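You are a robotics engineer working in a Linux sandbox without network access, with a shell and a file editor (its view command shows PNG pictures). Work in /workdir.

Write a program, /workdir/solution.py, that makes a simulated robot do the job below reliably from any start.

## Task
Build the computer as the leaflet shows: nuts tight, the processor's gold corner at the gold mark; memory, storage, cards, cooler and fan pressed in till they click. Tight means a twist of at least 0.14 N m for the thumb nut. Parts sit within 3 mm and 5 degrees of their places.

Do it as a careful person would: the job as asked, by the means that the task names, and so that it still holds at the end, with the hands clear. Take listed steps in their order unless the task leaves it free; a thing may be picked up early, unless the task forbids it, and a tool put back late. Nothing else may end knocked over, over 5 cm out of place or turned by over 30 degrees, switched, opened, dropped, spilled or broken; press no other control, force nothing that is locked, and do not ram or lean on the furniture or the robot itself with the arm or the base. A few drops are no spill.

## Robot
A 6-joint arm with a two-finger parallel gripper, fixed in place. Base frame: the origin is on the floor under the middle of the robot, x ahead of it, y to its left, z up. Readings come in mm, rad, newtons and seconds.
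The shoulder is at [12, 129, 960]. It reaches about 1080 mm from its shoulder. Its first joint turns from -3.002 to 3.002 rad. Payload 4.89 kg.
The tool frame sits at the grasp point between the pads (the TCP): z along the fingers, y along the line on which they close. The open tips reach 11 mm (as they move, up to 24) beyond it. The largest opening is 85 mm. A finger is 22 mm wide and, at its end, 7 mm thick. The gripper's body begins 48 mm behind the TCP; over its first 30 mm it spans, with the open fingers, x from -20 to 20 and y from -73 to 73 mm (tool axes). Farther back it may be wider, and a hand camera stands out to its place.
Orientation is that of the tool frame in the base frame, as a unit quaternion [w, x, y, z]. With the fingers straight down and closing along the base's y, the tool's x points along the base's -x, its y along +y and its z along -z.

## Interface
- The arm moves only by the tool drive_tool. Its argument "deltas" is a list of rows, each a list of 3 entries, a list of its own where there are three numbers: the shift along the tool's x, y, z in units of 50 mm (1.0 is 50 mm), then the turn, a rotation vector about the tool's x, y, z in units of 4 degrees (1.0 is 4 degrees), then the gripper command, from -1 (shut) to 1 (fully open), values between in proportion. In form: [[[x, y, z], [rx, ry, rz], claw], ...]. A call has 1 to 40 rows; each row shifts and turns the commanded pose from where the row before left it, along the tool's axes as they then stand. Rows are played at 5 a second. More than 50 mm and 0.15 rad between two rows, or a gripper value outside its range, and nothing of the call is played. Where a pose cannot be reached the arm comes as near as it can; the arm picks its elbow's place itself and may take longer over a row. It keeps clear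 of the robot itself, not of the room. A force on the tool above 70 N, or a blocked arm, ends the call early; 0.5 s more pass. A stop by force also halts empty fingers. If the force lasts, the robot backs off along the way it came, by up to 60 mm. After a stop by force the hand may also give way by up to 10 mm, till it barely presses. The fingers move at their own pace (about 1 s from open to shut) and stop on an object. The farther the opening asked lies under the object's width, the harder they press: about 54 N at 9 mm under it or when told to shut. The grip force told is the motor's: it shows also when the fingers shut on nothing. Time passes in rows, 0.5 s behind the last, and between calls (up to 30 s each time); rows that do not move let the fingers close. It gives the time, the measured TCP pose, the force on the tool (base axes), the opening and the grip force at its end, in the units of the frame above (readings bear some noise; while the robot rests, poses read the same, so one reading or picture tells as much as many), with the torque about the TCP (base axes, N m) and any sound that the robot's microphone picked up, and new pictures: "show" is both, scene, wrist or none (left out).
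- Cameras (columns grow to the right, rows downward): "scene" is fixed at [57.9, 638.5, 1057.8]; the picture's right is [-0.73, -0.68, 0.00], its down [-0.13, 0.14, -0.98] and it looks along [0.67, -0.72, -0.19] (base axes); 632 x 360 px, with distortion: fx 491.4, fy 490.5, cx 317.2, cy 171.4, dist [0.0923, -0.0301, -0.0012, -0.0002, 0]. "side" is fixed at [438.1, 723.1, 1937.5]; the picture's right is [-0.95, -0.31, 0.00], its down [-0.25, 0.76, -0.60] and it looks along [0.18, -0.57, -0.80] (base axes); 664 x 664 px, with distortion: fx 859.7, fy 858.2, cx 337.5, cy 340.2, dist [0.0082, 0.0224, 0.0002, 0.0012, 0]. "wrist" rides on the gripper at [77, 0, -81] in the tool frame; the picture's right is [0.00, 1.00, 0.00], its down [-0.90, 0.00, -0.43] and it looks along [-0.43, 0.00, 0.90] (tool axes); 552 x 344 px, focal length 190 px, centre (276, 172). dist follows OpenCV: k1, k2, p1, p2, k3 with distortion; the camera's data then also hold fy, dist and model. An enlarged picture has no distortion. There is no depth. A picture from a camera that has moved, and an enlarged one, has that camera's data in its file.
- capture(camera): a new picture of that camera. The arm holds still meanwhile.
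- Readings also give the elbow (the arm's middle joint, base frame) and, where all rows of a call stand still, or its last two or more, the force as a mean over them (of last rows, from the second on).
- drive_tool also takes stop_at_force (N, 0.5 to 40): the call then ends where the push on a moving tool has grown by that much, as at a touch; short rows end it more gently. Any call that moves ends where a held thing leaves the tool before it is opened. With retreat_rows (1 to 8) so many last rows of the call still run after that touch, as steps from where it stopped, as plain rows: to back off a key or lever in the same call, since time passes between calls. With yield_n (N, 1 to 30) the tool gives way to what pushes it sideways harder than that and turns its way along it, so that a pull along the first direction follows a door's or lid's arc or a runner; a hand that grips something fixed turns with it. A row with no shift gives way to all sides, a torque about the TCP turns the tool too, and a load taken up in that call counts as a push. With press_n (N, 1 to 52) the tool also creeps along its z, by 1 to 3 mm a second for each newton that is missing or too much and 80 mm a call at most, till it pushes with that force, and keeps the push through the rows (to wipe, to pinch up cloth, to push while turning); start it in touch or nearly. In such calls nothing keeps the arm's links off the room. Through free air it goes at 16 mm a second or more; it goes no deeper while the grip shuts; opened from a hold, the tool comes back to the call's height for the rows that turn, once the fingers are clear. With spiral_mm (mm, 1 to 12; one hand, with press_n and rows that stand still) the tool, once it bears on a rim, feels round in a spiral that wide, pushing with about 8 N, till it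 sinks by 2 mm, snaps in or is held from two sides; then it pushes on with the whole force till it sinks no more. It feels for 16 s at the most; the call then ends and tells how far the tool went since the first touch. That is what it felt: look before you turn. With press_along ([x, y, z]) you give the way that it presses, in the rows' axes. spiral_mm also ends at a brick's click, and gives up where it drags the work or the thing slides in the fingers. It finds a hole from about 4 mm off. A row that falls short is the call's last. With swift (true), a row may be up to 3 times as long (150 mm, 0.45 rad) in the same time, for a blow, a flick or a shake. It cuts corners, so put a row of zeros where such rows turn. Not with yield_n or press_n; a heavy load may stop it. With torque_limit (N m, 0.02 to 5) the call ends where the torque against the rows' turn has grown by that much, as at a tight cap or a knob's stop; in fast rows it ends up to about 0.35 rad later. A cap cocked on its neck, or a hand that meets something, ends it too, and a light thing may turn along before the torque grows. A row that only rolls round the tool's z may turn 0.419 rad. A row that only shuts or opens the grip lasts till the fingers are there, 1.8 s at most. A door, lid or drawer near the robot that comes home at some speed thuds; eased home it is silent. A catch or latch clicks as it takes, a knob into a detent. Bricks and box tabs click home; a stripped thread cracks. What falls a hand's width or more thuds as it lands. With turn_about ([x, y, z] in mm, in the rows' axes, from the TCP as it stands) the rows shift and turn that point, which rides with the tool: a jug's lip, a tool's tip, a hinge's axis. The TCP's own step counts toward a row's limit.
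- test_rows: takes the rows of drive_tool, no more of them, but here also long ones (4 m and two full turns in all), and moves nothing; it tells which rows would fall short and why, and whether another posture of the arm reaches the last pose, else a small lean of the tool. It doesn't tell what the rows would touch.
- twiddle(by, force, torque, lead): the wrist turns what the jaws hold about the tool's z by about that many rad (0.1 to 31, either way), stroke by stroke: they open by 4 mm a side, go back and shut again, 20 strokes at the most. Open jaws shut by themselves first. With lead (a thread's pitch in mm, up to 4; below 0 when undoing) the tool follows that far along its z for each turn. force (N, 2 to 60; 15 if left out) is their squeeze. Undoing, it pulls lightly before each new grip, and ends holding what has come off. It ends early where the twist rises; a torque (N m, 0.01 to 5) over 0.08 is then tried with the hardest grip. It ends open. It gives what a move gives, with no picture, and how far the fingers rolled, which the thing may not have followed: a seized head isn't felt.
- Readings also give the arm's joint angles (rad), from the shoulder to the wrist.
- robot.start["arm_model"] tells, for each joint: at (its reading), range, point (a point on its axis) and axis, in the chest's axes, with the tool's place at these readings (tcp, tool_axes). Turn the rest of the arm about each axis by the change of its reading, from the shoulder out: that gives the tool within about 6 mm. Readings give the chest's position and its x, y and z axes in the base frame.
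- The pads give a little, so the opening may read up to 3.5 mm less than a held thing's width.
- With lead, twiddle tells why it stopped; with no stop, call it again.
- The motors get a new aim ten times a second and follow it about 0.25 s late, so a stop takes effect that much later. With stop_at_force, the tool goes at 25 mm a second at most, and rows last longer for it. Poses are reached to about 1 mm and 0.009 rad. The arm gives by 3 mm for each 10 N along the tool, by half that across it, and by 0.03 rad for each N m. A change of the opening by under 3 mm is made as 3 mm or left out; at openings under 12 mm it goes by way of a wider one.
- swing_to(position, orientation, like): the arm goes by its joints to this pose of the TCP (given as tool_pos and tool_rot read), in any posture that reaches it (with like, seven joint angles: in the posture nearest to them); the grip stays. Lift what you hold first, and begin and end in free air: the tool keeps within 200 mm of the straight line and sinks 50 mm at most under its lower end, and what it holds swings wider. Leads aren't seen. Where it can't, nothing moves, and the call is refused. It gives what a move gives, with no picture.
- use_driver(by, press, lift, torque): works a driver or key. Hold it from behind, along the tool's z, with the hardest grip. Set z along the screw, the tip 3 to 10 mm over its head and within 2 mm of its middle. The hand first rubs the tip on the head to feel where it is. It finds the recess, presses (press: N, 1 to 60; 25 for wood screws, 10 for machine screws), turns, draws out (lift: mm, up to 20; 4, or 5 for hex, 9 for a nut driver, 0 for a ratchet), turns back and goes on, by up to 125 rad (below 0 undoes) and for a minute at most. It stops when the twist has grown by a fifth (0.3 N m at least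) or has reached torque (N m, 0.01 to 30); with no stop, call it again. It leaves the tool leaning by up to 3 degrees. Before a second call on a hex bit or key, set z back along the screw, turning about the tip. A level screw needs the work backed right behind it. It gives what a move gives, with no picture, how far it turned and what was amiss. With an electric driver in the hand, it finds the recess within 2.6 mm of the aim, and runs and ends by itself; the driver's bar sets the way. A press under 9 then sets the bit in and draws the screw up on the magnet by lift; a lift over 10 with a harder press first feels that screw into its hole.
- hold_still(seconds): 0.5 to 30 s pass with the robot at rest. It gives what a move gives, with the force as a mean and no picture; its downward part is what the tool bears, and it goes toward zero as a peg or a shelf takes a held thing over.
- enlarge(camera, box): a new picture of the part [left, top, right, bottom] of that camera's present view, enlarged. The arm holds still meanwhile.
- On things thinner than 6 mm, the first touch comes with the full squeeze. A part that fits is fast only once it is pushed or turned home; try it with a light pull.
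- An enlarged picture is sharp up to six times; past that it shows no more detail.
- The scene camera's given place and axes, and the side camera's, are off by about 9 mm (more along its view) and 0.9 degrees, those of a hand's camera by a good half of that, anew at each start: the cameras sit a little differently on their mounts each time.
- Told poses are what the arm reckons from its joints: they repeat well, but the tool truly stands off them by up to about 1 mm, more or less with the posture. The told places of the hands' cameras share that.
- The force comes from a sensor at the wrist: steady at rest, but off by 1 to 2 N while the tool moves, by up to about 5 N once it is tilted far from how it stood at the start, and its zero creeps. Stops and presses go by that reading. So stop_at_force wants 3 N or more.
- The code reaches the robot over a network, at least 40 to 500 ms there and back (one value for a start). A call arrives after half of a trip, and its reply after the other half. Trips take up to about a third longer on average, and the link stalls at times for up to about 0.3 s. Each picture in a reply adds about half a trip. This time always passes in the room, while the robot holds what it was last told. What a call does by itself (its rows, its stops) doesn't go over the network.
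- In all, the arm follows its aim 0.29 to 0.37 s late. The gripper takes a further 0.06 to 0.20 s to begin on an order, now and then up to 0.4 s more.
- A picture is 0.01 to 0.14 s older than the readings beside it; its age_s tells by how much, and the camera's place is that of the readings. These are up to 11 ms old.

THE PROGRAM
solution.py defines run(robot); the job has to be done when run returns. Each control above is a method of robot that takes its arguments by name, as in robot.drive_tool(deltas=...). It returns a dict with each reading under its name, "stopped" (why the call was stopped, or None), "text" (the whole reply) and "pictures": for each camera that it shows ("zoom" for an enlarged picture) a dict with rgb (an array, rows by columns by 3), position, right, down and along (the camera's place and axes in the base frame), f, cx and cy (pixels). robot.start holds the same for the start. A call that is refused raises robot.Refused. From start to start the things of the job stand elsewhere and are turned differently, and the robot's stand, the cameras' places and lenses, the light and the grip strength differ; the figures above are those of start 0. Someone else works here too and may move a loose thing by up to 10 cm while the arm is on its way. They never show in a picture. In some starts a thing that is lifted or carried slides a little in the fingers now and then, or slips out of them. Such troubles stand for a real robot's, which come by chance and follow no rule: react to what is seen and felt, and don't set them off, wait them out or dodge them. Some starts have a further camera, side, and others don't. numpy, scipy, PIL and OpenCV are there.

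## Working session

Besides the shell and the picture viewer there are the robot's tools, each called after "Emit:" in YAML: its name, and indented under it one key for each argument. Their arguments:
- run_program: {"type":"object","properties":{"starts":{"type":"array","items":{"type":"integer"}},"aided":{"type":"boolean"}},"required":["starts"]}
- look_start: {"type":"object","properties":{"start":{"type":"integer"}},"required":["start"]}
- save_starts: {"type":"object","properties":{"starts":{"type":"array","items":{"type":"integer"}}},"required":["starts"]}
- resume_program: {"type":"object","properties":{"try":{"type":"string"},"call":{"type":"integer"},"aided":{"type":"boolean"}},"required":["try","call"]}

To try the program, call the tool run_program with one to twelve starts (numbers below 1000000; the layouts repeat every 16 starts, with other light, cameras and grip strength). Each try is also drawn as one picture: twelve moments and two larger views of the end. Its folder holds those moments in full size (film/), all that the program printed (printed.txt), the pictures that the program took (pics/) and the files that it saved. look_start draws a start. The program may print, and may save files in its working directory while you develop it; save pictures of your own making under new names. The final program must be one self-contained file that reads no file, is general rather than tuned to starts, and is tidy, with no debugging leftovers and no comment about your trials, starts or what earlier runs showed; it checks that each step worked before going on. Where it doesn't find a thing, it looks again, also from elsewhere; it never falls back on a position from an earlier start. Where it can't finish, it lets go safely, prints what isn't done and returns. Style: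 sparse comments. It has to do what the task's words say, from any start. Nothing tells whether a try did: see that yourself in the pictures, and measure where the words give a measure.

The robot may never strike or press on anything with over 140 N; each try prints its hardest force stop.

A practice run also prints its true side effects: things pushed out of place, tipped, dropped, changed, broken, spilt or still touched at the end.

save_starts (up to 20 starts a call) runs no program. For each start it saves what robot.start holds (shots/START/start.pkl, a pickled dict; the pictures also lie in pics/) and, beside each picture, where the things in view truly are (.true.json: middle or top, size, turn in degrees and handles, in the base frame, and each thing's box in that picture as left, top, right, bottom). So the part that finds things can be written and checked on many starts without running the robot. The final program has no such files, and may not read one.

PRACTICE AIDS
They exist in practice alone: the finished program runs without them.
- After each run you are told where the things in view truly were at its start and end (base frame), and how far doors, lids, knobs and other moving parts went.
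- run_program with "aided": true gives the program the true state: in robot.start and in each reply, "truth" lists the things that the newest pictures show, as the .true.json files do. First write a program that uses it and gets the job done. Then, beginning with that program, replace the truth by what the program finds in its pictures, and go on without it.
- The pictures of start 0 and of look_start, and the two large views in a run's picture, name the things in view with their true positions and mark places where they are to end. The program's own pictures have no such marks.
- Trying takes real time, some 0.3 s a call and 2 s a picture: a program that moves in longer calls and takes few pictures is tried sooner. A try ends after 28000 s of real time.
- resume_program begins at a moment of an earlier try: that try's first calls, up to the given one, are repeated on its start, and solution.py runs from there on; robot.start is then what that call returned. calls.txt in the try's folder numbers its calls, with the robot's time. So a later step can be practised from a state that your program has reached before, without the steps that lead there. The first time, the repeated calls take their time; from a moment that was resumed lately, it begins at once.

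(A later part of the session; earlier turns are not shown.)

```bash
cd /workdir; cat src/a_base.py src/b_vision.py
```

```text
"""Builds the computer of the leaflet. Lengths are in mm, angles in rad, poses are 4x4 matrices."""
import collections
import copy
import functools
import itertools

import cv2
import numpy as np
from scipy.spatial.transform import Rotation

X, Y, Z = np.eye(3)
DEG = np.pi / 180


class Failed(Exception):
    """A step that could not be done."""


class Lost(Failed):
    """The held part has left the jaws."""


def unit(v):
    return v / np.linalg.norm(v, axis=-1, keepdims=True)


def cross(a, b):
    return np.array([a[1] * b[2] - a[2] * b[1], a[2] * b[0] - a[0] * b[2], a[0] * b[1] - a[1] * b[0]])


def pose(p=(0, 0, 0), rotation=None):
    T = np.eye(4)
    T[:3, 3] = p
    if rotation is not None:
        T[:3, :3] = rotation
    return T


def shift(x=0.0, y=0.0, z=0.0):
    return pose((x, y, z))


def turn(axis, angle=1.0):
    return pose(rotation=Rotation.from_rotvec(np.asarray(axis, float) * angle).as_matrix())


def flat(x, y, z, yaw):
    return shift(x, y, z) @ turn(Z, yaw)


def rigid(T):
    return pose(T[:3, 3], Rotation.from_matrix(T[:3, :3]).as_matrix())


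def inv(T):
    return pose(-T[:3, :3].T @ T[:3, 3], T[:3, :3].T)


def apply(T, points):
    return np.asarray(points, float) @ T[:3, :3].T + T[:3, 3]


def nudge(six):
    return pose(six[:3], Rotation.from_rotvec(six[3:]).as_matrix())


def as_six(T):
    return np.r_[T[:3, 3], Rotation.from_matrix(T[:3, :3]).as_rotvec()]


def yaw_of(T):
    return np.arctan2(T[1, 0], T[0, 0])


def wrap(angle, period=2 * np.pi):
    return (angle + period / 2) % period - period / 2


def gap(A, B):
    """Distance and angle between two poses."""
    d = as_six(inv(A) @ B)
    return np.linalg.norm(d[:3]), np.linalg.norm(d[3:])


def far_apart(A, B):
    return np.max(np.divide(gap(A, B), (10, 0.5))) > 1


def raised(T, height):
    return shift(z=height) @ T


def blend(A, B, t):
    rotation = A[:3, :3] @ Rotation.from_rotvec(as_six(inv(A) @ B)[3:] * t).as_matrix()
    return pose(A[:3, 3] * (1 - t) + B[:3, 3] * t, rotation)


# ---------------------------------------------------------------- models and pictures

RED, BROWN, COPPER, GOLD, GREEN, BLUE, NAVY, BLACK, DARK, PALE = range(10)


class Shape:
    """Edge samples of a part, spots of known colour, and the boxes that make up its body."""

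    def __init__(self, step=2.0):
        self.step = step
        self.points, self.tangents, self.bulge = np.zeros((0, 3)), np.zeros((0, 3)), np.zeros(0)
        self.low, self.high = np.zeros((0, 3)), np.zeros((0, 3))
        self.spots, self.colours = np.zeros((0, 3)), np.zeros(0, int)

    def add(self, points, tangents, bulge=0.0):
        self.points = np.vstack([self.points, points])
        self.tangents = np.vstack([self.tangents, np.broadcast_to(tangents, points.shape)])
        self.bulge = np.r_[self.bulge, np.full(len(points), bulge)]
        return self

    def line(self, a, b, bulge=0.0):
        a, b = np.array(a, float), np.array(b, float)
        length = np.linalg.norm(b - a)
        if length > 2.5:
            t = np.linspace(1 / length, 1 - 1 / length, max(2, int(length / self.step)))
            self.add(a + t[:, None] * (b - a), (b - a) / length, bulge)
        return self

    def loop(self, corners):
        for a, b in zip(corners, corners[1:] + corners[:1]):
            self.line(a, b)
        return self

    def rect(self, x0, x1, y0, y1, z):
        return self.loop([(x0, y0, z), (x1, y0, z), (x1, y1, z), (x0, y1, z)])

    def circle(self, centre, radius, u=X, v=Y):
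        a = np.linspace(0, 2 * np.pi, max(16, int(2 * np.pi * radius / self.step)), endpoint=False)[:, None]
        return self.add(centre + radius * (np.cos(a) * u + np.sin(a) * v), np.cos(a) * v - np.sin(a) * u)

    def solid(self, x0, x1, y0, y1, z0, z1):
        self.low = np.vstack([self.low, (x0, y0, z0)])
        self.high = np.vstack([self.high, (x1, y1, z1)])
        return self

    def box(self, x0, x1, y0, y1, z0, z1, foot=True):
        self.rect(x0, x1, y0, y1, z1)
        if foot:
            self.rect(x0, x1, y0, y1, z0)
        for x in (x0, x1):
            for y in (y0, y1):
                self.line((x, y, z0), (x, y, z1))
        return self.solid(x0, x1, y0, y1, z0, z1)

    def walls(self, x, y, dx, dy, wall, z0, z1):
        """A rim around an opening that reaches dx and dy either way from (x, y)."""
        x0, x1, y0, y1 = x - dx - wall, x + dx + wall, y - dy - wall, y + dy + wall
        self.rect(x0, x1, y0, y1, z1).rect(x0, x1, y0, y1, z0).rect(x - dx, x + dx, y - dy, y + dy, z1)
        self.solid(x0, x - dx, y0, y1, z0, z1).solid(x + dx, x1, y0, y1, z0, z1)
        return self.solid(x0, x1, y0, y - dy, z0, z1).solid(x0, x1, y + dy, y1, z0, z1)

    def rod(self, x, y, z0, z1, radius):
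        for bulge in (radius, -radius):
            self.line((x, y, z0), (x, y, z1), bulge)
        return self

    def drum(self, x, y, z0, z1, radius, foot=True):
        self.rod(x, y, z0, z1, radius).circle((x, y, z1), radius)
        if foot:
            self.circle((x, y, z0), radius)
        for a in np.radians([15, 35, 55, 75]):
            dx, dy = radius * np.cos(a), radius * np.sin(a)
            self.solid(x - dx, x + dx, y - dy, y + dy, z0, z1)
        return self

    def paint(self, colour, xs, ys, zs):
        spots = np.stack(np.meshgrid(xs, ys, zs), -1).reshape(-1, 3)
        self.spots, self.colours = np.vstack([self.spots, spots]), np.r_[self.colours, np.full(len(spots), colour)]
        return self

    def include(self, other, offset):
        for name in ('points', 'low', 'high', 'spots'):
            setattr(self, name, np.vstack([getattr(self, name), getattr(other, name) + offset]))
        for name in ('tangents', 'bulge', 'colours'):
            setattr(self, name, np.concatenate([getattr(self, name), getattr(other, name)]))
        return self

    @property
    def middle(self):
        volumes = np.prod(self.high - self.low, axis=1)
        return volumes @ (self.low + self.high) / 2 / volumes.sum()

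    def corners(self, T):
        mix = np.array(list(np.ndindex(2, 2, 2)))[:, None]
        return apply(T, (self.low * mix + self.high * (1 - mix)).reshape(-1, 3))

    def boxes(self, T):
        """Rows of centre, three axes, half sizes and rounding, for the solids at this pose."""
        axes = np.broadcast_to(T[:3, :3].T, (len(self.low), 3, 3))
        centres, halves = apply(T, (self.low + self.high) / 2), (self.high - self.low) / 2
        return np.concatenate([centres[:, None], axes, halves[:, None], 0 * halves[:, None]], 1)

    def crossings(self, starts, rays, margin=0.0):
        """How far along each ray it enters and leaves each solid; it misses those that it would leave first."""
        starts, rays = starts[..., None, :], np.where(np.abs(rays) < 1e-9, 1e-9, rays)[..., None, :]
        a, b = (self.low - margin - starts) / rays, (self.high + margin - starts) / rays
        return np.minimum(a, b).max(2), np.maximum(a, b).min(2)

    def hides(self, eye, points, margin=-0.15):
        """Which of the points are out of sight from the eye, all in the shape's frame."""
        near, far = self.crossings(eye, points - eye, margin)
        return ((near < far) & (near < 1) & (far > 0)).any(1)


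def camera_pose(picture):
    return rigid(pose(picture['position'], np.stack([picture[k] for k in ('right', 'down', 'along')], 1)))


class View:
    """A picture with its camera. The mount corrects the camera's told place, white its colour cast.
    Screens are the robot's own bodies, as (shape, pose) pairs."""

    def __init__(self, picture, tool, screens, mount, white):
        self.rgb = np.ascontiguousarray(picture['rgb'])
        self.f, self.centre = float(picture['f']), np.float32([picture['cx'], picture['cy']]) - 0.5
        self.told, self.tool, self.screens, self.mount, self.white = camera_pose(picture), tool, screens, mount, white
        self.size = np.array(self.rgb.shape[1::-1])
        self.blurred = {}

    @property
    def camera(self):
        return self.told @ self.mount

    def from_tool(self):
        """The same view in the tool's frame, in which a held part stands still."""
        view, back = copy.copy(self), inv(self.tool)
        view.told, view.tool, view.screens = back @ self.told, np.eye(4), [(s, back @ T) for s, T in self.screens]
        return view

    def pixels(self, local):
        return self.f * local[..., :2] / np.maximum(local[..., 2:], 1) + self.centre

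    def project(self, points):
        return self.pixels(apply(inv(self.camera), points))

    def on_level(self, uv, z):
        camera = self.camera
        uv = (np.asarray(uv, float) - self.centre) / self.f
        ray = np.concatenate([uv, np.ones(uv.shape[:-1] + (1,))], -1) @ camera[:3, :3].T
        return camera[:3, 3] + ray * (z - camera[2, 3]) / ray[..., 2:]

    def inside(self, uv, border=0):
        u, v, (right, bottom) = uv[..., 0], uv[..., 1], self.size - 1 - border
        return (u >= border) & (v >= border) & (u <= right) & (v <= bottom)

    def sample(self, uv, blur=0.7):
        """Colours at these pixels, on a scale that lifts the dark ones."""
        if blur not in self.blurred:
            self.blurred[blur] = cv2.GaussianBlur(16 * np.sqrt(self.rgb.astype(np.float32) + 8), (0, 0), blur)
        flat_uv = uv.reshape(-1, 2).astype(np.float32)
        grid = np.zeros((-(-len(flat_uv) // 1024) * 1024, 2), np.float32)
        grid[:len(flat_uv)] = flat_uv
        colours = cv2.remap(self.blurred[blur], grid.reshape(-1, 1024, 2), None, cv2.INTER_LINEAR,
                            borderMode=cv2.BORDER_REPLICATE)
        return colours.reshape(-1, 3)[:len(flat_uv)].reshape(uv.shape[:-1] + (3,))

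    def masks(self):
        rgb = cv2.GaussianBlur(self.rgb / (255 * self.white), (0, 0), 0.7).astype(np.float32)
        hue, rich, bright = cv2.split(cv2.cvtColor(rgb, cv2.COLOR_RGB2HSV))
        hue, usual = (hue + 30) % 360 - 30, np.percentile(bright, 65)
        rich = rich * (bright > 0.06)
        bands = [(-20, 6, 0.3), (2, 17, 0.3), (12, 35, 0.35), (33, 68, 0.22), (100, 175, 0.22), (190, 250, 0.28),
                 (210, 250, 0.66)]
        masks = [(hue > low) & (hue < high) & (rich > least) for low, high, least in bands]
        masks += [(bright < share * usual) & (rich < 0.4) for share in (0.45, 0.72)]
        return np.array(masks + [(bright > 0.95 * usual) & (rich < 0.25)])

    def coloured(self, uv, colours):
        u, v = np.moveaxis(np.clip(np.rint(uv), 0, self.size - 1).astype(int), -1, 0)
        return self.masks[colours, v, u] & self.inside(uv)

    def blobs(self, colour, level, least, most):
        """Middles, on that level, of the patches of a colour whose area lies between least and most."""
        mask = self.masks[colour].astype(np.uint8)
        scale = (self.camera[2, 3] - level) / self.f
        kernel = np.ones((1 + 2 * int(np.sqrt(least) / scale / 8),) * 2, np.uint8)
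        mask = cv2.morphologyEx(cv2.morphologyEx(mask, cv2.MORPH_CLOSE, kernel), cv2.MORPH_OPEN, kernel)
        found = []
        for contour in cv2.findContours(mask, cv2.RETR_LIST, cv2.CHAIN_APPROX_NONE)[0]:
            if len(contour) < 5 or cv2.contourArea(contour, True) > 0:
                continue
            rim = self.on_level(contour[:, 0], level)
            if np.all((rim - self.camera[:3, 3]) @ self.camera[:3, 2] > 0):
                middle, sides, _ = cv2.minAreaRect(rim[:, :2].astype(np.float32))
                if least < (sides[0] + scale) * (sides[1] + scale) < most:
                    found.append(np.r_[middle, level])
        return found

    def blocked(self, points, others=()):
        """Which points the robot or the other (shape, pose) pairs cover."""
        hidden = np.zeros(len(points), bool)
        for shape, T, margin in [(*thing, 0.3) for thing in self.screens] + [(*thing, -0.1) for thing in others]:
            back = inv(T)
            hidden |= shape.hides(apply(back, self.camera[:3, 3]), apply(back, points), margin)
        return hidden

    def outline(self, shape, T, others=()):
        """The shape's edge points and tangents that this view should show, in the shape's frame."""
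        eye = apply(inv(T), self.camera[:3, 3])
        side = np.cross(shape.tangents, unit(shape.points - eye))
        slant = np.linalg.norm(side, axis=1)
        points = shape.points + shape.bulge[:, None] * side / np.maximum(slant, 1e-6)[:, None]
        local = apply(inv(self.camera) @ T, points)
        keep = np.flatnonzero(self.inside(self.pixels(local), 4) & (local[:, 2] > 20) & (slant > 0.25))
        keep = keep[~shape.hides(eye, points[keep])]
        keep = keep[~self.blocked(apply(T, points[keep]), others)]
        return points[keep], shape.tangents[keep]

    def spots(self, shape, T, others=()):
        """The shape's coloured spots that this view should show, and their colours."""
        local = apply(inv(self.camera) @ T, shape.spots)
        keep = self.inside(self.pixels(local), 2) & (local[:, 2] > 20)
        keep &= ~shape.hides(apply(inv(T), self.camera[:3, 3]), shape.spots)
        keep &= ~self.blocked(apply(T, shape.spots), others)
        return shape.spots[keep], shape.colours[keep]

    def edges_near(self, T, points, tangents, reach):
        """Pixel, normal, mm per pixel, and offsets and strengths of the edges that cross each normal."""
        to_camera = inv(self.camera) @ T
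        local = apply(to_camera, points)
        uv = self.pixels(local)
        along = unit(self.pixels(apply(to_camera, points + 0.2 * tangents)) - uv)
        normal = along[:, ::-1] * (1, -1)
        scale = local[:, 2] / self.f
        half = int(np.clip(reach / np.median(scale), 3, 60)) + 2
        steps = np.arange(-half, half + 1.0)
        spread = np.linspace(-1, 1, 5)[:, None] * np.clip(0.7 / np.median(scale), 1, 4)
        profile = self.sample(uv[:, None, None] + steps[:, None, None] * normal[:, None, None]
                              + spread * along[:, None, None]).mean(2)
        slope = np.linalg.norm(profile[:, 2:] - profile[:, :-2], axis=2) / 2
        a, b, c = slope[:, :-2], slope[:, 1:-1], slope[:, 2:]
        peak = (b > a) & (b >= c) & (b > 2.0)
        offset = steps[2:-2] + 0.5 * (a - c) / np.minimum(a - 2 * b + c, -1e-6)
        peak &= self.inside(uv[:, None] + offset[..., None] * normal[:, None], 1.5)
        return uv, normal, scale, offset, np.where(peak, b, 0)


PLANAR = (50, 50, 1e-3, 1e-6, 1e-6, 1)
FREE = (50, 50, 20, 0.3, 0.3, 1)


class Fit:
    """A shape's pose, fitted to the edges in some views. Slack is how far each of its six coordinates may stray."""

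    def __init__(self, shape, T, views, slack=PLANAR, others=(), frame=None):
        self.shape, self.T, self.views, self.others = shape, T, views, others
        self.frame = np.eye(4) if frame is None else frame
        self.start, self.slack = T, np.array(slack, float)
        self.seen, self.support, self.sigma = 0, 0.0, np.full(6, np.inf)

    def measure(self, reach):
        self.marks = []
        for view in self.views:
            points, tangents = view.outline(self.shape, self.T, self.others)
            if len(points):
                self.marks.append((view, points) + view.edges_near(self.T, points, tangents, reach))

    def equations(self, width):
        """Normal equations for the pose (first six) and the camera's mount (last six)."""
        H, g, self.hits = np.zeros((12, 12)), np.zeros(12), []
        for view, points, uv, normal, scale, offset, strength in self.marks:
            to_camera = inv(view.camera) @ self.T
            local = apply(to_camera, points)
            miss = (offset - ((view.pixels(local) - uv) * normal).sum(1)[:, None]) * scale[:, None]
            spread = np.maximum(width, 0.7 * scale)[:, None]
            weight = strength / (strength + 6) * np.exp(-0.5 * (miss / spread) ** 2)
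            rows = np.arange(len(points))
            best = weight.argmax(1)
            miss, weight = miss[rows, best], weight[rows, best]
            pull = np.c_[normal, -(normal * local[:, :2]).sum(1) / local[:, 2]]
            own = pull @ to_camera[:3, :3] @ self.frame[:3, :3]
            J = np.c_[own, np.cross(apply(inv(self.frame), points), own), -pull, -np.cross(local, pull)]
            trust = weight / np.maximum(0.5, 1.5 * scale) ** 2
            H += J.T @ (J * trust[:, None])
            g += J.T @ (miss * trust)
            self.hits.append(np.minimum(1, weight / 0.3) * (np.abs(miss) < np.maximum(0.5, 1.2 * scale)))
        self.seen = sum(map(len, self.hits))
        self.support = sum(hits.sum() for hits in self.hits) / max(self.seen, 1)
        strayed = as_six(inv(self.start @ self.frame) @ self.T @ self.frame)
        H[:6, :6] += np.diag(self.slack ** -2)
        g[:6] -= strayed / self.slack ** 2
        return H, g

    def move(self, six):
        self.T = rigid(self.T @ self.frame @ nudge(six) @ inv(self.frame))

    def refine(self, widths=(1.0, 0.5, 0.3)):
        for width in widths:
            self.measure(3 * width + 0.5)
            for _ in range(6):
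                H, g = self.equations(width)
                self.move(np.linalg.solve(H[:6, :6], g[:6]))
        self.sigma = np.sqrt(np.diag(np.linalg.inv(H[:6, :6])))
        return self

    def colour_match(self):
        hits = [view.coloured(view.project(apply(self.T, spots)), colours)
                for view in self.views for spots, colours in [view.spots(self.shape, self.T, self.others)]]
        return (np.concatenate(hits).sum() + 0.5) / (sum(map(len, hits)) + 1)

    def quality(self, least_match=0.0):
        match = max(self.colour_match(), least_match if self.support > 0.8 else 0)
        return self.support * np.sqrt(match) * min(1, self.seen / (0.3 * len(self.shape.points)))

    def evidence(self, other):
        """The support among those edges that would show elsewhere in the other fit."""
        total, count = 4.0, 8
        for (view, points, _, normal, scale, _, _), hits in zip(self.marks, self.hits):
            moved = view.project(apply(other.T, points)) - view.project(apply(self.T, points))
            telling = np.abs((moved * normal).sum(1)) * scale > 0.8
            total, count = total + hits[telling].sum(), count + telling.sum()
        return total / count

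    def search(self, spans, grain):
        """Moves to the best pose on a grid that reaches spans either way in each of the six coordinates."""
        self.score = 0.0
        sights = [(view, *view.outline(self.shape, self.T, self.others), *view.spots(self.shape, self.T, self.others))
                  for view in self.views]
        sights = [s for s in sights if len(s[1]) > 3]
        if not sights:
            return self
        arm = np.sqrt(np.mean(apply(inv(self.frame), np.vstack([s[1] for s in sights])) ** 2) * 3)
        axes = [np.linspace(-s, s, 2 * int(np.ceil(s * (arm if k > 2 else 1) / grain)) + 1)
                for k, s in enumerate(spans)]
        grid = np.stack(np.meshgrid(*axes, indexing='ij'), -1).reshape(-1, 6).astype(np.float32)
        turns = Rotation.from_rotvec(grid[:, 3:]).as_matrix().astype(np.float32)
        edges, colour = np.zeros((2, len(grid)))
        total, used, painted = sum(len(s[1]) for s in sights), 0, 0
        for view, points, tangents, spots, colours in sights:
            pick = np.linspace(0, len(points) - 1, min(len(points), 3 + 200 * len(points) // total)).astype(int)
            used, painted = used + len(pick), painted + len(spots)
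            to_camera = (inv(view.camera) @ self.T @ self.frame).astype(np.float32)
            points, spots = (apply(inv(self.frame), p).astype(np.float32) for p in (points[pick], spots))
            tangents = (tangents[pick] @ self.frame[:3, :3]).astype(np.float32)
            blur = max(0.8, round(grain * view.f / np.median(apply(to_camera, points)[:, 2])) / 2)
            for i in range(0, len(grid), 500):
                R = (to_camera[:3, :3] @ turns[i:i + 500]).transpose(0, 2, 1)
                origin = (grid[i:i + 500, :3] @ to_camera[:3, :3].T + to_camera[:3, 3])[:, None]
                local = points @ R + origin
                uv = view.pixels(local)
                along = view.pixels(local + tangents @ R) - uv
                normal = along[..., ::-1] * np.float32([blur, -blur]) / np.hypot(along[..., :1], along[..., 1:] + 1e-6)
                step = view.sample(uv + normal, blur) - view.sample(uv - normal, blur)
                step = np.sqrt(np.einsum('...k,...k', step, step))
                edges[i:i + 500] += (step / (step + 15) * view.inside(uv)).sum(1)
                colour[i:i + 500] += view.coloured(view.pixels(spots @ R + origin), colours).sum(1)
        score = edges / used + 0.4 * colour / (painted + 2)
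        self.score = score.max()
        self.move(grid[score.argmax()].astype(float))
        return self


def calibrate(fit, mount):
    """Fits the pose and, in place, the mount that the views share. Each view first finds its edges alone."""
    alone = [Fit(fit.shape, fit.T, [view], (20, 20, 10, 0.02, 0.02, 0.03), fit.others) for view in fit.views]
    alone = [f.search((15, 15, 8, 0, 0, 0.015), 3).refine((2, 1, 0.5)) for f in alone]
    fit.marks = [mark for f in alone if f.support > 0.6 for mark in f.marks]
    slack = np.array([8, 8, 8, 0.02, 0.02, 0.02])
    for width in (20, 5, 2, 1, 0.5, 0.3):
        if width < 2:
            fit.measure(3 * width + 0.5)
        for _ in range(6):
            H, g = fit.equations(width)
            H[6:, 6:] += np.diag(slack ** -2)
            g[6:] -= as_six(mount) / slack ** 2
            step = np.linalg.solve(H, g)
            fit.move(step[:6])
            mount[:] = mount @ nudge(step[6:])
    return fit


def register(view, shape, T, point, span, others):
    """Corrects, in place, the mount of a far view so that it shows the shape at T; False if it doesn't fit."""
    frame = inv(T) @ pose(point, view.camera[:3, :3])
    fit = Fit(shape, T, [view], (span, span, span / 2) + (span / 1500,) * 3, others, frame)
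    if span > 10:
        fit.search((span, span, 0, 0, 0, 0.02), 3).refine((3, 2))
    fit.search((2, 2, 0, 0, 0, 0), 0.7).refine()
    say('register', (as_six(inv(T @ frame) @ fit.T @ frame) * (1, 1, 1, 1e3, 1e3, 1e3)).round(1), 'sup %.2f' % fit.support, fit.seen)  # dev
    fits = bool(fit.support > 0.6 and fit.seen > 40)
    if fits:
        view.mount[:] = inv(view.told) @ T @ inv(fit.T) @ view.camera
    return fits
```

```bash
cd /workdir; cat src/c_parts.py src/d_arm.py
```

```text
# ---------------------------------------------------------------- the parts

STUDS = [(-99, -94), (99, -94), (99, 94), (-99, 94)]
TRAY_HEIGHT, STUD_TOP, SPACER_HEIGHT, BOARD_TOP, PAD_HEIGHT = 10.0, 27.5, 14.0, 1.6, 12.0
BAY, DRIVE_SLOT = (152.5, 0), (207.6, 0)
SOCKET, STORAGE_FRAME, LONG_SLOT, SHORT_SLOT = (-20, 35), (-25, -31.2), (-29.8, -56.3), (-39.9, -97.3)
MEMORY_SLOTS = [(50.3, 25.8), (75.3, 25.8)]
RACK_SLOTS = {'memory stick 1': (0, -68, 64, 0.9, 7), 'memory stick 2': (0, -28, 64, 0.9, 7),
              'network card': (-65, 18, 20, 1, 16), 'graphics card': (-15, 73, 42, 1, 7),
              'drive': (40, 18, 50, 3.7, 15)}
LEANING_BITES = {'memory stick': 10, 'network card': 12, 'graphics card': 9, 'drive': 14}
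RACK_PLACES = {name: (x, y, 0) for name, (x, y, *_) in RACK_SLOTS.items()}


def tray_shape():
    s = Shape(3).rect(-117.5, 226.6, -113, 113, 0).solid(-117.5, 226.6, -113, 113, -TRAY_HEIGHT, 0)
    for x, y in STUDS:
        s.rod(x, y, 1, STUD_TOP - 2, 2.4).solid(x - 2, x + 2, y - 2, y + 2, 0, STUD_TOP)
    s.paint(PALE, (-80, 0, 80), (-90, 0, 90), 0).paint(DARK, (202.3, 213), (-40, -15, 15, 40), 18)
    return s.walls(*BAY, 20.7, 75.6, 2.9, 0, 16).walls(*DRIVE_SLOT, 4.1, 50.6, 2.5, 0, 18)


def rack_shape():
    s = Shape(3).rect(-95, 95, -85, 85, 0).solid(-95, 95, -85, 85, -3, 0).box(-60, 61, 58, 64.3, 0, 10, foot=False)
    for x, y, length, opening, height in RACK_SLOTS.values():
        for side in (-1, 1):
            s.box(x - length, x + length, *sorted((y + side * opening, y + side * (opening + 6))), 0, height, foot=False)
    return s.paint(BLUE, (-85, -40, 0, 40, 85), (-80, -48, -5, 40), 0)


def leaflet_shape():
    s = Shape(6).rect(-210, 210, 0, 310, 0).solid(-215, 215, -2, 325, -6, 0)
    return s.paint(PALE, (-206, 206), (20, 60, 120), 0).paint(PALE, np.linspace(-200, 200, 7), 4, 0)


def board_shape():
    s = Shape().rect(-110, 110, -105, 105, BOARD_TOP).solid(-110, 110, -105, 105, 0, BOARD_TOP)
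    for x, y in STUDS:
        s.circle((x, y, BOARD_TOP), 3.1)
    s.box(-109.1, -85.3, -44.7, 54.3, BOARD_TOP, 30.7).box(94.3, 105.4, -30, 30, BOARD_TOP, 15.1)
    s.box(36.3, 66, -92.3, -82.3, BOARD_TOP, 9)
    x, y = SOCKET
    s.box(x - 22.6, x + 22.6, y - 26.9, y + 26.9, BOARD_TOP, 4.2).rect(x - 17.1, x + 17.1, y - 20.6, y + 20.6, 4.7)
    s.rect(x - 5, x + 5, y - 6.1, y + 6.1, 4.7)
    for side in (-1, 1):
        s.box(*sorted((x + 19.3 * side, x + 22 * side)), y - 25.7, y + 25.7, 4.2, 6.6, foot=False)
        for end in (y - 25.7, y + 23):
            s.box(*sorted((x + 11.3 * side, x + 19.3 * side)), end, end + 2.7, 4.2, 6.6, foot=False)
        post = x + 34 * side
        s.drum(post, y, BOARD_TOP, 15, 4.9).rod(post, y, 15, 24, 2.5).solid(post - 2, post + 2, y - 2, y + 2, 15, 26)
    for k in range(8):
        s.circle((-74, 72 - 11 * k, 9.1), 2.9).solid(-76.3, -71.7, 69.7 - 11 * k, 74.3 - 11 * k, BOARD_TOP, 9.1)
    s.walls(*STORAGE_FRAME, 40.5, 11.5, 2, BOARD_TOP, 4)
    s.walls(*LONG_SLOT, 42.5, 1.3, 2.5, BOARD_TOP, 7.8).walls(*SHORT_SLOT, 10.4, 1.2, 2.4, BOARD_TOP, 7.8)
    for slot in MEMORY_SLOTS:
        s.walls(*slot, 1.1, 64.3, 2.5, BOARD_TOP, 8.1)
    s.paint(GOLD, (x - 11, x + 11), (y - 14, y + 14), 4.7).paint(PALE, 100, (-20, 0, 20), 15.1)
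    return s.paint(GREEN, (-70, 30, 90), (-75, -48, 100), BOARD_TOP)


def ring_shape(radius, foot, top, colour):
    s = Shape(1).drum(0, 0, foot, top, radius).circle((0, 0, top), 2.9).solid(-4, 4, -4, 4, 0, top)
    face, side = 0.35 * (radius + 2.9), 0.71 * radius
    return s.paint(colour, (-face, face), (-face, face), top).paint(colour, (-side, side), (-side, side), (7, 11))


def processor_shape():
    s = Shape(1).box(-18.6, 18.6, -22.5, 22.5, 0, 1.2).box(-15.5, 15.5, -18.2, 18.2, 1.2, 4.2)
    return s.paint(GREEN, (-12, 0, 12), (-20.6, 20.6), 1.2).paint(GOLD, (-13.5, -12), (-16, -14.5), 4.2)


def pad_shape():
    return Shape(1.5).box(-28, 28, -30.2, 30.2, 0, 1.8).paint(BLUE, (-25, 25), (-27, 0, 27), 1.8)


def storage_shape():
    s = Shape(2.5).box(-39.9, 39.9, -10.9, 10.9, 0, 6).paint(COPPER, (-35, -12, 12, 35), (-6, -2, 2, 6), 14)
    for y in range(-10, 11, 4):
        s.box(-39.9, 39.9, y - 1, y + 1, 6, 14, foot=False)
    return s


def memory_shape():
    s = Shape(1.5).box(-66.3, 66.3, -2.8, 2.8, 7, 35.5).box(-50, 50, -3.1, 3.1, 29.5, 36)
    s.paint(PALE, (-40, -20, 20, 40), 0, 36).paint(NAVY, (-58, 58), 0, 35.5).paint(PALE, (-40, 0, 40), (-3.1, 3.1), 33)
    s.paint(NAVY, (-60, -30, 0, 30, 60), (-2.8, 2.8), (12, 24)).paint(GOLD, (-40, 0, 40), (-0.7, 0.7), 3)
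    return s.box(-64, 64, -0.7, 0.7, 0, 7)


def cooler_shape():
    s = Shape().box(-20, 20, -22, 22, 0, 5.8).box(-42, 42, -9, 9, 5.8, 8.7).box(-20, 20, -41.4, 41.4, 31.3, 105)
    s.box(20, 48.9, -43, 43, 26.8, 29.8).solid(-11, 11, -20, 20, 8.7, 31.3)
    for side in (-1, 1):
        s.circle((34 * side, 0, 5.8), 3.1).circle((34 * side, 0, 8.7), 3.1)
        s.box(20, 48.9, *sorted((40.5 * side, 43 * side)), 29.8, 64.3, foot=False)
        s.box(46.2, 48.9, *sorted((34.7 * side, 40.5 * side)), 29.8, 64.3, foot=False)
        s.circle((9, 28.5 * side, 105), 3).circle((-9, 28.5 * side, 105), 3)
    s.paint(COPPER, (-12, 0, 12), (-22, 22), 3).paint(COPPER, (-12, 12), (-14, 14), 0)
    s.paint(COPPER, (-9, 9), (-28.5, 28.5), 105)
    return s.paint(DARK, (27, 42), (-43, 43), (36, 58)).paint(DARK, 35, (-25, 0, 25), (26.8, 29.8))


def fan_shape():
    s = Shape().box(-12.5, 12.5, -39.7, 39.7, -39.7, 39.7)
    s.paint(BROWN, (-12.5, 12.5), (-14, 0, 14), (-14, 0, 14)).paint(PALE, (-12.5, 12.5), (-35, 35), (-35, 35))
    s.paint(PALE, 0, (-25, 25), (-39.7, 39.7)).paint(PALE, 0, (-39.7, 39.7), (-25, 25))
    return s.circle((-12.5, 0, 0), 37.7, Y, Z).circle((12.5, 0, 0), 37.7, Y, Z)


def blades_shape():
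    """The fan's leading edges, which show where its top is."""
    s = Shape().solid(-9, 9, -39, 39, -39, 39)
    for k in range(9):
        for face in (UPRIGHT, turn(Y, np.pi)):
            s.line(*apply(face @ turn(X, (10 + 40 * k) * DEG), [(-11, -14, 6.5), (-11, -35, 6.5)]))
    return s


def graphics_shape():
    s = Shape(1.5).box(-50, 85, -0.8, 0.8, 8, 68).box(-44.5, 81.5, -15.5, -0.8, 10, 68).rect(-40, 78, -15.4, -3, 68.2)
    s.paint(COPPER, (-30, 0, 30, 70), -9, 68.2).paint(DARK, (-40, 18, 77), -15.5, (16, 58))
    s.paint(GREEN, (-35, 18, 70), 0.8, (20, 58))
    return s.box(-52, -50, -17.2, 1.5, 8, 77).box(-42, 42, -0.8, 0.8, 0, 8)


def network_shape():
    s = Shape(1).box(-35, 25, -0.8, 0.8, 8, 58).box(-20, 15, -3.8, -0.8, 25, 53)
    s.paint(RED, (-28, 20), (-0.8, 0.8), (20, 35, 50))
    return s.box(-37, -35, -5.8, 1.8, 8, 70).box(-10, 10, -0.8, 0.8, 0, 8)


def drive_shape():
    s = Shape(1.5).box(-49.8, 49.8, -3.5, 3.5, 0, 69.7)
    for y in (-3.5, 3.5):
        s.loop([(-35.3, y, 24.7), (35.3, y, 24.7), (35.3, y, 61.5), (-35.3, y, 61.5)])
    return s.paint(GOLD, (-25, 0, 25), (-3.5, 3.5), 57).paint(DARK, (-43, 43), (-3.5, 3.5), (30, 60))


def supply_shape():
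    s = Shape().box(-19.7, 19.7, -74.8, 74.8, 0, 81.7).paint(DARK, (-12, 12), (-65, -22, 22, 65), 81.7)
    return s.paint(DARK, (-19.7, 19.7), (-65, 65), (15, 70)).paint(DARK, 0, (-74.8, 74.8), (15, 70))


UPRIGHT = np.eye(4)
OVER = turn(X, np.pi)
SIDES = [turn(X, side * 90 * DEG) for side in (-1, 1)]
END = turn(Y, 90 * DEG)
COOLER_SIDES = [turn(Y, -0.045) @ side for side in SIDES]


class Part:
    """A thing on the bench. Rests are the turns in which it can lie; stands need careful putting down. Each sign is a way it may be laid out: its turn,
    the point whose colour (cue) gives it away, and how far that point may be from the patch of colour, whose area
    lies within bounds. Fold is its symmetry about its own vertical, 0 if it is round. Last is its pose when it went
    missing, and misses counts how often each grip has failed on it."""

    def __init__(self, name, shape, fold, rests, cue=None, bounds=None, signs=(), stands=()):
        self.name, self.shape, self.fold, self.rests, self.stands = name, shape, fold, rests, list(stands)
        self.cue, self.bounds, self.signs = cue, bounds, signs
        self.kind = name.rstrip(' 1234')
        self.T, self.last, self.fixed, self.racked, self.vouched = None, None, False, False, False
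        self.misses = collections.Counter()
        self.alike = [turn(Z, a) for a in np.linspace(0, 2 * np.pi, fold or 18, endpoint=False)]
        if self.kind == 'spacer':
            self.alike += [shift(z=SPACER_HEIGHT) @ OVER @ S for S in self.alike]

    @property
    def middle(self):
        return apply(self.T, self.shape.middle)

    @property
    def radius(self):
        return np.linalg.norm(self.shape.corners(UPRIGHT) - self.shape.middle, axis=1).max()

    def yaws(self, rest, count):
        """Evenly spaced turns about the vertical, without those that leave it lying as before."""
        if not self.fold and abs(rest[2, 2]) > 0.99:
            return [0.0]
        twice = any(gap(pose(rotation=(rest @ S)[:3, :3]), turn(Z, np.pi) @ rest)[1] < 0.01 for S in self.alike)
        return np.arange(count // (1 + twice)) * 2 * np.pi / count

    def forget(self):
        self.T, self.last, self.racked = None, self.last if self.T is None else self.T, False

    def tilt(self, T):
        """The least turn, as a vector, that brings it from T into one of its rests."""
        ups = [(rest @ S)[2, :3] for rest in self.rests + self.stands + [UPRIGHT] for S in self.alike]
        return cross(T[:3, :3] @ max(ups, key=lambda up: up @ T[2, :3]), Z)

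    def resting(self, rest):
        """The pose in which it lies that way on the origin."""
        x, y, _ = apply(rest, self.shape.middle)
        return shift(-x, -y, -self.shape.corners(rest)[:, 2].min()) @ rest


def make_parts():
    parts = [
        Part('tray', tray_shape(), 1, [], BLACK, (400, 6000), [(UPRIGHT, (*DRIVE_SLOT, 10), 12)]),
        Part('rack', rack_shape(), 1, [], BLUE, (15000, 60000), [(UPRIGHT, (0, 0, 0), 40)]),
        Part('mainboard', board_shape(), 1, [UPRIGHT], GOLD, (700, 3000), [(UPRIGHT, (*SOCKET, 4.7), 6)]),
        Part('pad', pad_shape(), 2, [], BLUE, (300, 8000), [(UPRIGHT, (0, 0, 2), 14)]),
        Part('processor', processor_shape(), 1, [UPRIGHT, OVER], GOLD, (15, 150), [(UPRIGHT, (-12.5, -15, 4.2), 5)]),
        Part('storage module', storage_shape(), 2, [UPRIGHT, SIDES[0], OVER], COPPER, (900, 5000),
             [(UPRIGHT, (0, 0, 9), 14)]),
        Part('fan', fan_shape(), 2, [END, UPRIGHT, SIDES[0], OVER], BROWN, (400, 8000),
             [(END, (-10, 0, 0), 16), (UPRIGHT, (0, 0, 0), 24)]),
        Part('power supply', supply_shape(), 2, [UPRIGHT, END, SIDES[0]], BLACK, (3000, 45000),
             [(UPRIGHT, (0, 0, 50), 50)]),
        Part('memory stick 1', memory_shape(), 2, SIDES[:1], stands=[END]),
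        Part('memory stick 2', memory_shape(), 2, SIDES[:1], stands=[END]),
        Part('network card', network_shape(), 1, SIDES, stands=[inv(END)]),
        Part('graphics card', graphics_shape(), 1, SIDES, stands=[inv(END)]),
        Part('drive', drive_shape(), 2, SIDES[:1], stands=[END])]
    for k in range(1, 5):
        parts += [Part(f'nut {k}', ring_shape(10.4, 5.6, 14.8, RED), 0, [UPRIGHT, END, OVER], RED, (120, 1100),
                       [(UPRIGHT, (0, 0, 9), 8)]),
                  Part(f'spacer {k}', ring_shape(6.4, 0, SPACER_HEIGHT, GOLD), 0, [UPRIGHT, END], GOLD, (40, 600),
                       [(UPRIGHT, (0, 0, 8), 6)])]
    parts.append(Part('cooler', cooler_shape(), 1, [UPRIGHT, *COOLER_SIDES, END, turn(Y, -77 * DEG), OVER], COPPER,
                      (15, 4000), [(side, (0, 0, 10), 22) for side in COOLER_SIDES]
                      + [(UPRIGHT, (9, 28.5, 105), 6), (UPRIGHT, (0, 0, 8), 22)]))
    return {part.name: part for part in parts}


class Seat:
    """Where a part belongs on its base. It meets its guides at depth above that, and is in them below inside.
    One with a tab goes into a narrow slot along its x. One that has to pass close by its base is held aside till
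    then."""

    def __init__(self, name, base, T, depth, inside, clicks=False, tab=False, aside=0.0):
        self.name, self.base, self.T, self.depth, self.inside = name, base, T, depth, inside
        self.clicks, self.tab, self.aside = clicks, tab, aside


def make_seats():
    """In the order of the leaflet."""
    across, board_level = 90 * DEG, SPACER_HEIGHT + BOARD_TOP
    seats = [Seat(f'spacer {k}', 'tray', shift(*stud), STUD_TOP, 3) for k, stud in enumerate(STUDS, 1)]
    seats.append(Seat('mainboard', 'tray', shift(z=SPACER_HEIGHT), STUD_TOP - SPACER_HEIGHT, 3))
    seats += [Seat(f'nut {k}', 'tray', shift(*stud, board_level), STUD_TOP - board_level, 8.5)
              for k, stud in enumerate(STUDS, 1)]
    seats.append(Seat('storage module', 'mainboard', shift(*STORAGE_FRAME, BOARD_TOP), 2.4, 2, clicks=True))
    seats.append(Seat('processor', 'mainboard', shift(*SOCKET, 4.6), 2.0, 1.2))
    seats += [Seat(f'memory stick {k}', 'mainboard', flat(*slot, BOARD_TOP, across), 6.5, 1.5, clicks=True, tab=True)
              for k, slot in enumerate(MEMORY_SLOTS, 1)]
    return seats + [
        Seat('cooler', 'mainboard', shift(*SOCKET, 8.8), 13.4, 7, clicks=True),
        Seat('fan', 'cooler', shift(33, 0, 69.5), 35.5, 16, clicks=True, aside=6),
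        Seat('network card', 'mainboard', shift(*SHORT_SLOT, BOARD_TOP), 6.3, 1.5, clicks=True, tab=True),
        Seat('graphics card', 'mainboard', shift(*LONG_SLOT, BOARD_TOP), 6.3, 3, clicks=True, tab=True),
        Seat('drive', 'tray', flat(*DRIVE_SLOT, 0, across), 18.0, 3, tab=True),
        Seat('power supply', 'tray', shift(*BAY), 16.0, 3)]


# ---------------------------------------------------------------- the arm

CAMERA = pose((77.1, 0, -81.7), [[0, -0.90288, -0.42989], [1, 0, 0], [0, -0.42989, 0.90288]])
DOWN = pose(rotation=np.diag([-1.0, 1, -1]))
SHOULDER = np.array([60.0, 0, 960])
UPPER_ARM, FOREARM, WRIST_SIDE, WRIST_AHEAD, WRIST_TO_TCP = 425.0, 392.0, 134.0, 100.0, 242.0
UPPER_ARM_SIDE, PEDESTAL_ROOM = 138.0, 335.0
HAND_SPOTS = np.array([(0, 0, -170), (0, 0, -120), (0, 0, -70), (85, 0, -100)])
FOREARM_ROOM = np.array([123, 123, 123, 85])
FULL_OPEN = 85.0
GIVE = 0.15


def hand(yaw, tilt=0.0):
    """The tool's turn with the camera looking toward yaw and the fingers leaning that way by tilt."""
    return turn(Z, yaw) @ turn(Y, -tilt) @ DOWN


def bearing(point):
    return np.arctan2(point[1] - SHOULDER[1], point[0] - SHOULDER[0])


def tip_reach(width):
    return np.interp(width, (0, 15, 25, 40, 55, 70, 85.3), (24.3, 24.6, 24.3, 23.0, 20.4, 16.5, 11.1))


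@functools.lru_cache(None)
def hand_shape(width):
    s, half, tip = Shape(), width / 2, tip_reach(width)
    bent = 0.8 * (1 - width / FULL_OPEN)
    knuckle = 37 + 31.5 * np.cos(bent) + 4 * np.sin(bent), -93 + 31.5 * np.sin(bent) - 4 * np.cos(bent)
    link = np.linspace((half + 33, tip - 52), knuckle, 4)
    solids = [(6, 0, 7.3, 38, 0), (9.3, 0, 7.3, 38, 1.7), (11, 0, 7.3, 38, 5), (7.5, 7, 14.5, 42, 6),
              (14, 1, 20, 50, 37), (19.5, 1, 33, 52, 42)]
    solids += [(19.5, 1, max(a[0], b[0]) - half, tip - b[1] + 6, tip - a[1]) for a, b in zip(link, link[1:])]
    for x, inner, outer, back, front in solids:
        for side in (-1, 1):
            s.solid(-x, x, *sorted((side * (half + inner), side * (half + outer))), tip - back, tip - front)
    s.solid(-20, 20, -half - 1, half + 1, -100, -48)
    s.solid(-39, 39, -28, 28, -290, -88).solid(-28, 28, -42, 42, -290, -70)
    return s.solid(-57, -28, -25, 25, -135, -80)


CAMERA_BODY = Shape().solid(63, 102, -17, 17, -123, -77).solid(30, 70, -8, 8, -138, -105)


def posture(T):
    """Joint angles, spare reach, and the points along the arm for a tool pose; None if out of reach."""
    z = T[:3, 2]
    wrist = T[:3, 3] - WRIST_TO_TCP * z - SHOULDER
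    radius = np.hypot(*wrist[:2])
    if radius < 2 * WRIST_SIDE:
        return None
    pan = np.arctan2(wrist[1], wrist[0]) - np.arcsin(WRIST_SIDE / radius)
    out, left = np.array([np.cos(pan), np.sin(pan), 0]), np.array([-np.sin(pan), np.cos(pan), 0])
    if abs(z @ left) > 0.93:
        return None
    ahead = unit(cross(z, left))
    inner = wrist - WRIST_AHEAD * ahead - WRIST_SIDE * left
    span = np.linalg.norm(inner)
    spare = UPPER_ARM + FOREARM - span
    if spare < 1 or span < 200 or (inner[2] < -50 and inner @ out < PEDESTAL_ROOM):
        return None
    bend = np.arccos((span ** 2 - UPPER_ARM ** 2 - FOREARM ** 2) / (2 * UPPER_ARM * FOREARM))
    lift = np.arctan2(inner @ out, inner[2]) - np.arctan2(FOREARM * np.sin(bend), UPPER_ARM + FOREARM * np.cos(bend))
    pitch = lift + bend + np.arctan2(ahead[2], ahead @ out)
    roll = np.arctan2(T[:3, 1] @ ahead, T[:3, 1] @ cross(ahead, z))
    if not -1.0 < pitch < 4.65:
        return None
    elbow = UPPER_ARM * (np.sin(lift) * out + np.cos(lift) * Z)
    spots, forearm = apply(T, HAND_SPOTS) - SHOULDER - elbow, (inner - elbow) / FOREARM
    if np.any(np.linalg.norm(spots - np.clip(spots @ forearm, 0, FOREARM)[:, None] * forearm, axis=1) < FOREARM_ROOM):
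        return None
    joints = np.array([pan, lift, bend, pitch, np.arccos(z @ left), roll])
    points = [UPPER_ARM_SIDE * left, elbow + UPPER_ARM_SIDE * left, elbow, inner, inner + WRIST_SIDE * left, wrist]
    return joints, spare, SHOULDER + np.array(points)


def tool_pose(joints):
    pan, lift, bend, pitch, swing, roll = joints
    out, left = np.array([np.cos(pan), np.sin(pan), 0]), np.array([-np.sin(pan), np.cos(pan), 0])
    upper, fore = (np.sin(a) * out + np.cos(a) * Z for a in (lift, lift + bend))
    ahead = np.cos(pitch - lift - bend) * out + np.sin(pitch - lift - bend) * Z
    z = np.cos(swing) * left + np.sin(swing) * cross(left, ahead)
    y = np.sin(roll) * ahead + np.cos(roll) * cross(ahead, z)
    wrist = SHOULDER + UPPER_ARM * upper + FOREARM * fore + WRIST_SIDE * left + WRIST_AHEAD * ahead
    return pose(wrist + WRIST_TO_TCP * z, np.stack([cross(y, z), y, z], 1))


def between(A, B, step=44.0, angle=0.13):
    """Poses on the straight line from A to B, without A."""
    distance, turned = gap(A, B)
    count = max(1, int(np.ceil(max(distance / step, turned / angle))))
    return [blend(A, B, t) for t in np.arange(1, count + 1) / count]


def polyline(*poses, step=44.0, angle=0.13):
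    return [T for A, B in zip(poses, poses[1:]) if not np.allclose(A, B) for T in between(A, B, step, angle)]


def sweep(A, B, step):
    """Poses from A to B with all joints turning evenly."""
    a, b = posture(A)[0], posture(B)[0]
    coarse = [tool_pose(a + t * (b - a)) for t in np.linspace(0, 1, 7)]
    count = 1 + int(6 * max(np.max(np.divide(gap(P, Q), (step, 0.12))) for P, Q in zip(coarse, coarse[1:])))
    return [tool_pose(a + t * (b - a)) for t in np.arange(1, count + 1) / count]


def followable(path):
    """Whether the arm reaches all these poses without unwinding its wrist on the way."""
    postures = [posture(T) for T in path]
    if any(found is None for found in postures):
        return False
    rolls = np.array([found[0][5] for found in postures])
    return np.abs(rolls).max() < 3.03 and np.abs(np.diff(rolls)).max(initial=0) < 1


def lifted(T, height=0.0, least=0):
    """T raised by height, and drawn in toward the robot by least; then moved in, out or up as its reach needs."""
    inward = -unit((T[:3, 3] - SHOULDER) * (1, 1, 0))
    for more in range(0, 300, 4):
        for way in (inward, Z, -inward):
            up = shift(*(inward * least + way * more + Z * height)) @ T
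            found = posture(up)
            if found is not None and found[1] >= 3:
                return up
    raise Failed('a place is out of reach')


def hand_boxes(T, width):
    return np.concatenate([hand_shape(round(width)).boxes(T), CAMERA_BODY.boxes(T)])


def robot_boxes(T, width):
    points = (posture(T) or posture(lifted(T)))[2]
    links = []
    for a, b, radius in zip(points, points[1:], (50, 50, 32, 30, 30)):
        along = unit(b - a)
        across = unit(cross(along, (0.1, 0.2, 1)))
        halves = np.linalg.norm(b - a) / 2 + 30, 11, 11
        links.append([(a + b) / 2, along, across, cross(along, across), halves, (radius,) * 3])
    return np.concatenate([hand_boxes(T, width), links])


def robot_screens(T, width):
    return [(Shape().solid(*np.outer(box[4] + box[5] + 1, (-1, 1)).ravel()), pose(box[0], box[1:4].T))
            for box in robot_boxes(T, width)]


def lowest(boxes):
    return (boxes[:, 0, 2] - np.abs(boxes[:, 1:4, 2] * boxes[:, 4]).sum(1) - boxes[:, 5, 2]).min()


def clearance(A, B, most=30.0):
    """A lower bound of the distance from the boxes A to the unrounded boxes B, negative where they overlap."""
    offset = B[None, :, 0] - A[:, None, 0]
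    outside = np.maximum(np.abs(np.einsum('abk,bjk->abj', offset, B[:, 1:4])) - B[:, 4], 0)
    i, j = np.nonzero(np.linalg.norm(outside, axis=2) < most + np.linalg.norm(A[:, 4] + A[:, 5], axis=1)[:, None])
    if not len(i):
        return most
    a, b = A[i, 1:4], B[j, 1:4]
    crossed = np.cross(a[:, :, None], b[:, None]).reshape(-1, 9, 3)
    axes = np.concatenate([a, b, crossed / (np.linalg.norm(crossed, axis=2, keepdims=True) + 1e-9)], 1)
    spans = np.concatenate([a * A[i, 4, :, None], b * B[j, 4, :, None]], 1)
    apart = np.abs(axes @ offset[i, j, :, None])[..., 0] - np.abs(axes @ spans.transpose(0, 2, 1)).sum(2)
    return min(most, (np.where(np.abs(axes).sum(2) > 0.5, apart, -np.inf).max(1) - A[i, 5, 0]).min())


class Camera:
    """A camera's lens as told, and the corrections found for its place (mount) and its colour cast (white)."""

    def __init__(self, name, picture):
        self.name, self.told, self.size = name, camera_pose(picture), np.array(picture['rgb'].shape[1::-1], float)
        self.f, self.centre = picture['f'], np.array([picture['cx'], picture['cy']])
        self.distortion = picture.get('dist', (0, 0))[:2]
        self.mount, self.white = np.eye(4), np.ones(3)

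    def frame(self, told, points, margin, most):
        """The zoom and the middle of a picture that holds these points with a margin around them."""
        local = apply(inv(told @ self.mount), points)
        depth = np.maximum(local[:, 2:], 20)
        slope = local[:, :2] / depth
        spread = np.minimum((slope ** 2).sum(1, keepdims=True), 1)
        uv = self.f * slope * (1 + self.distortion[0] * spread + self.distortion[1] * spread ** 2) + self.centre
        border = self.f * margin / depth
        low, high = np.maximum((uv - border).min(0), 0), np.minimum((uv + border).max(0), self.size)
        return min(most, *(self.size / np.maximum(high - low, 1))), (low + high) / 2

    def balance(self, views):
        white = np.median([view.rgb[::4, ::4] for view in views], axis=(0, 1, 2))
        self.white[:] = white / white.mean()


class Arm:
    """Tracks the commanded pose (aim) beside the measured one (at), and counts the catches heard to hold."""

    def __init__(self, robot):
        self.robot = robot
        pictures = robot.start['pictures']
        pictures = {**pictures, **LENSES}  # dev
        self.wrist, self.scene = Camera('wrist', pictures['wrist']), Camera('scene', pictures['scene'])
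        self.caught, self.loosened, self.settled, self.least_width = 0, False, 1, 0
        self.read(robot.start)
        self.aim, self.opening = self.at.copy(), FULL_OPEN

    def read(self, reply):
        w, x, y, z = reply['tool_rot']
        self.at = pose(reply['tool_pos'], Rotation.from_quat([x, y, z, w]).as_matrix())
        self.width, self.text, self.stopped = reply['width'], reply['text'], reply['stopped']
        self.force, self.torque = np.array(reply.get('mean force', reply['ft_force'])), np.array(reply['wrist_torque'])
        self.grip_force = reply['grip_force']  # dev
        self.listen(reply)

    def listen(self, reply):
        for line in reply['text'].splitlines():
            if line.startswith('heard'):
                self.caught += line.count('snap') - line.count('pop')
                self.loosened |= 'pop' in line

    def play(self, path, **options):
        """Drives through the poses; False if something stopped it."""
        for first in range(0, len(path), 40):
            part = [self.aim] + path[first:first + 40]
            steps = [as_six(inv(A) @ B) for A, B in zip(part, part[1:])]
            claw = float(np.clip(2 * self.opening / FULL_OPEN - 1, -1, 1))
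            rows = [[(s[:3] / 50).tolist(), (s[3:] / (4 * DEG)).tolist(), claw] for s in steps]
            try:
                self.read(self.robot.drive_tool(deltas=rows, **options))
            except self.robot.Refused as refusal:
                raise Failed(f'a move was refused: {refusal}') from None
            log('play', self, part, options)  # dev
            self.aim = part[-1]
            short = bool(self.stopped) or 'out of reach' in self.text
            if short or 'press_n' in options:
                self.aim, self.settled = self.at.copy(), 0
            if "on the row's line" in self.text:
                fine = [T for A, B in zip(part, part[1:]) for T in between(A, B, 0.2, 0.002)]
                self.aim = min(fine, key=lambda T: np.dot(gap(T, self.at), (1, 30)))
            if self.least_width > 0 and (self.width < self.least_width or 'left the tool' in self.text):
                raise Lost('it slipped from the fingers')
            if short:
                return False
        return True

    def line(self, *targets, step=44.0, angle=0.13, rest=0, **options):
        return self.play(polyline(self.aim, *targets, step=step, angle=angle) + [targets[-1]] * rest, **options)

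    def glide(self, path, **options):
        """A move through free air that ends at rest. Where it ends tells what the arm truly aims at."""
        goal = path[-1]
        for _ in range(3):
            if not self.play(path + [goal], **options):
                raise Failed('the arm was stopped on its way')
            distance, angle = gap(self.at, goal)
            off = distance > 1.8 or angle > 0.018
            self.settled = 1 if off else min(self.settled + 1, 4)
            self.aim = blend(self.aim, self.at, 1 / self.settled)
            if not off:
                break
            path = between(self.aim, goal)

    def move(self, *targets, step=44.0, **options):
        self.glide(polyline(self.aim, *targets, step=step) or [self.aim], **options)

    def push(self, force, rows, sideways=(0, 0, 0), **options):
        """Pushes straight down till the wrist reads that force, and meanwhile shifts sideways."""
        path = [shift(*np.multiply(sideways, (k + 1) / rows)) @ self.aim for k in range(rows)]
        self.play(path, press_n=float(np.clip(force, 1, 52)), press_along=(-self.aim[2, :3]).tolist(), **options)

    def press(self, force, idle):
        """Brings the downward push to that force and gives way to side loads; idle is the reading in free air."""
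        more, along = idle[2] + force - self.force[2], self.aim[:3, 2]
        side = (self.force - idle) * (1, 1, 0)
        side *= min(1, np.linalg.norm(side) / 4)
        self.push(idle[2] + force, 2 + int(abs(more) / 6), GIVE * (side - more * along[2] * along * (1, 1, 0)))

    def moment(self, point, idle):
        """The moment about a point of what loads the tool; idle is the force and the torque read without it."""
        return self.torque - idle[1] + cross(self.at[:3, 3] - point, self.force - idle[0]) / 1000

    def ease(self, idle):
        for _ in range(3):
            if self.force[2] > max(1, idle[2] + 1) + 2.5:
                self.press(1, idle)

    def grip(self, opening):
        self.opening = float(np.clip(opening, 0, FULL_OPEN))
        self.play([self.aim] * 2)

    def shoot(self, camera, zoom, at):
        half = camera.size / 2 / max(zoom, 1.01)
        at = np.clip(at, half, camera.size - half)
        reply = self.robot.enlarge(camera=camera.name, box=np.r_[at - half, at + half].tolist())
        self.listen(reply)
        return reply['pictures']['zoom']

    def look(self, zoom=1.0, at=(0, 0)):
        """A picture from the hand's camera, enlarged about a pixel."""
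        screens = [(hand_shape(round(self.width)), self.at)]
        view = View(self.shoot(self.wrist, zoom, at), self.at, screens, self.wrist.mount, self.wrist.white)
        log('look', self, view)  # dev
        return view

    def look_at(self, points, margin=8.0):
        return self.look(*self.wrist.frame(self.at @ CAMERA, points, margin, 5))

    def watch(self, points, margin):
        """A picture of these points from the fixed camera, with a mount of its own."""
        picture = self.shoot(self.scene, *self.scene.frame(self.scene.told, points, margin, 6))
        view = View(picture, self.at, robot_screens(self.at, self.width), self.scene.mount.copy(), self.scene.white)
        log('look', self, view, True)  # dev
        return view
```

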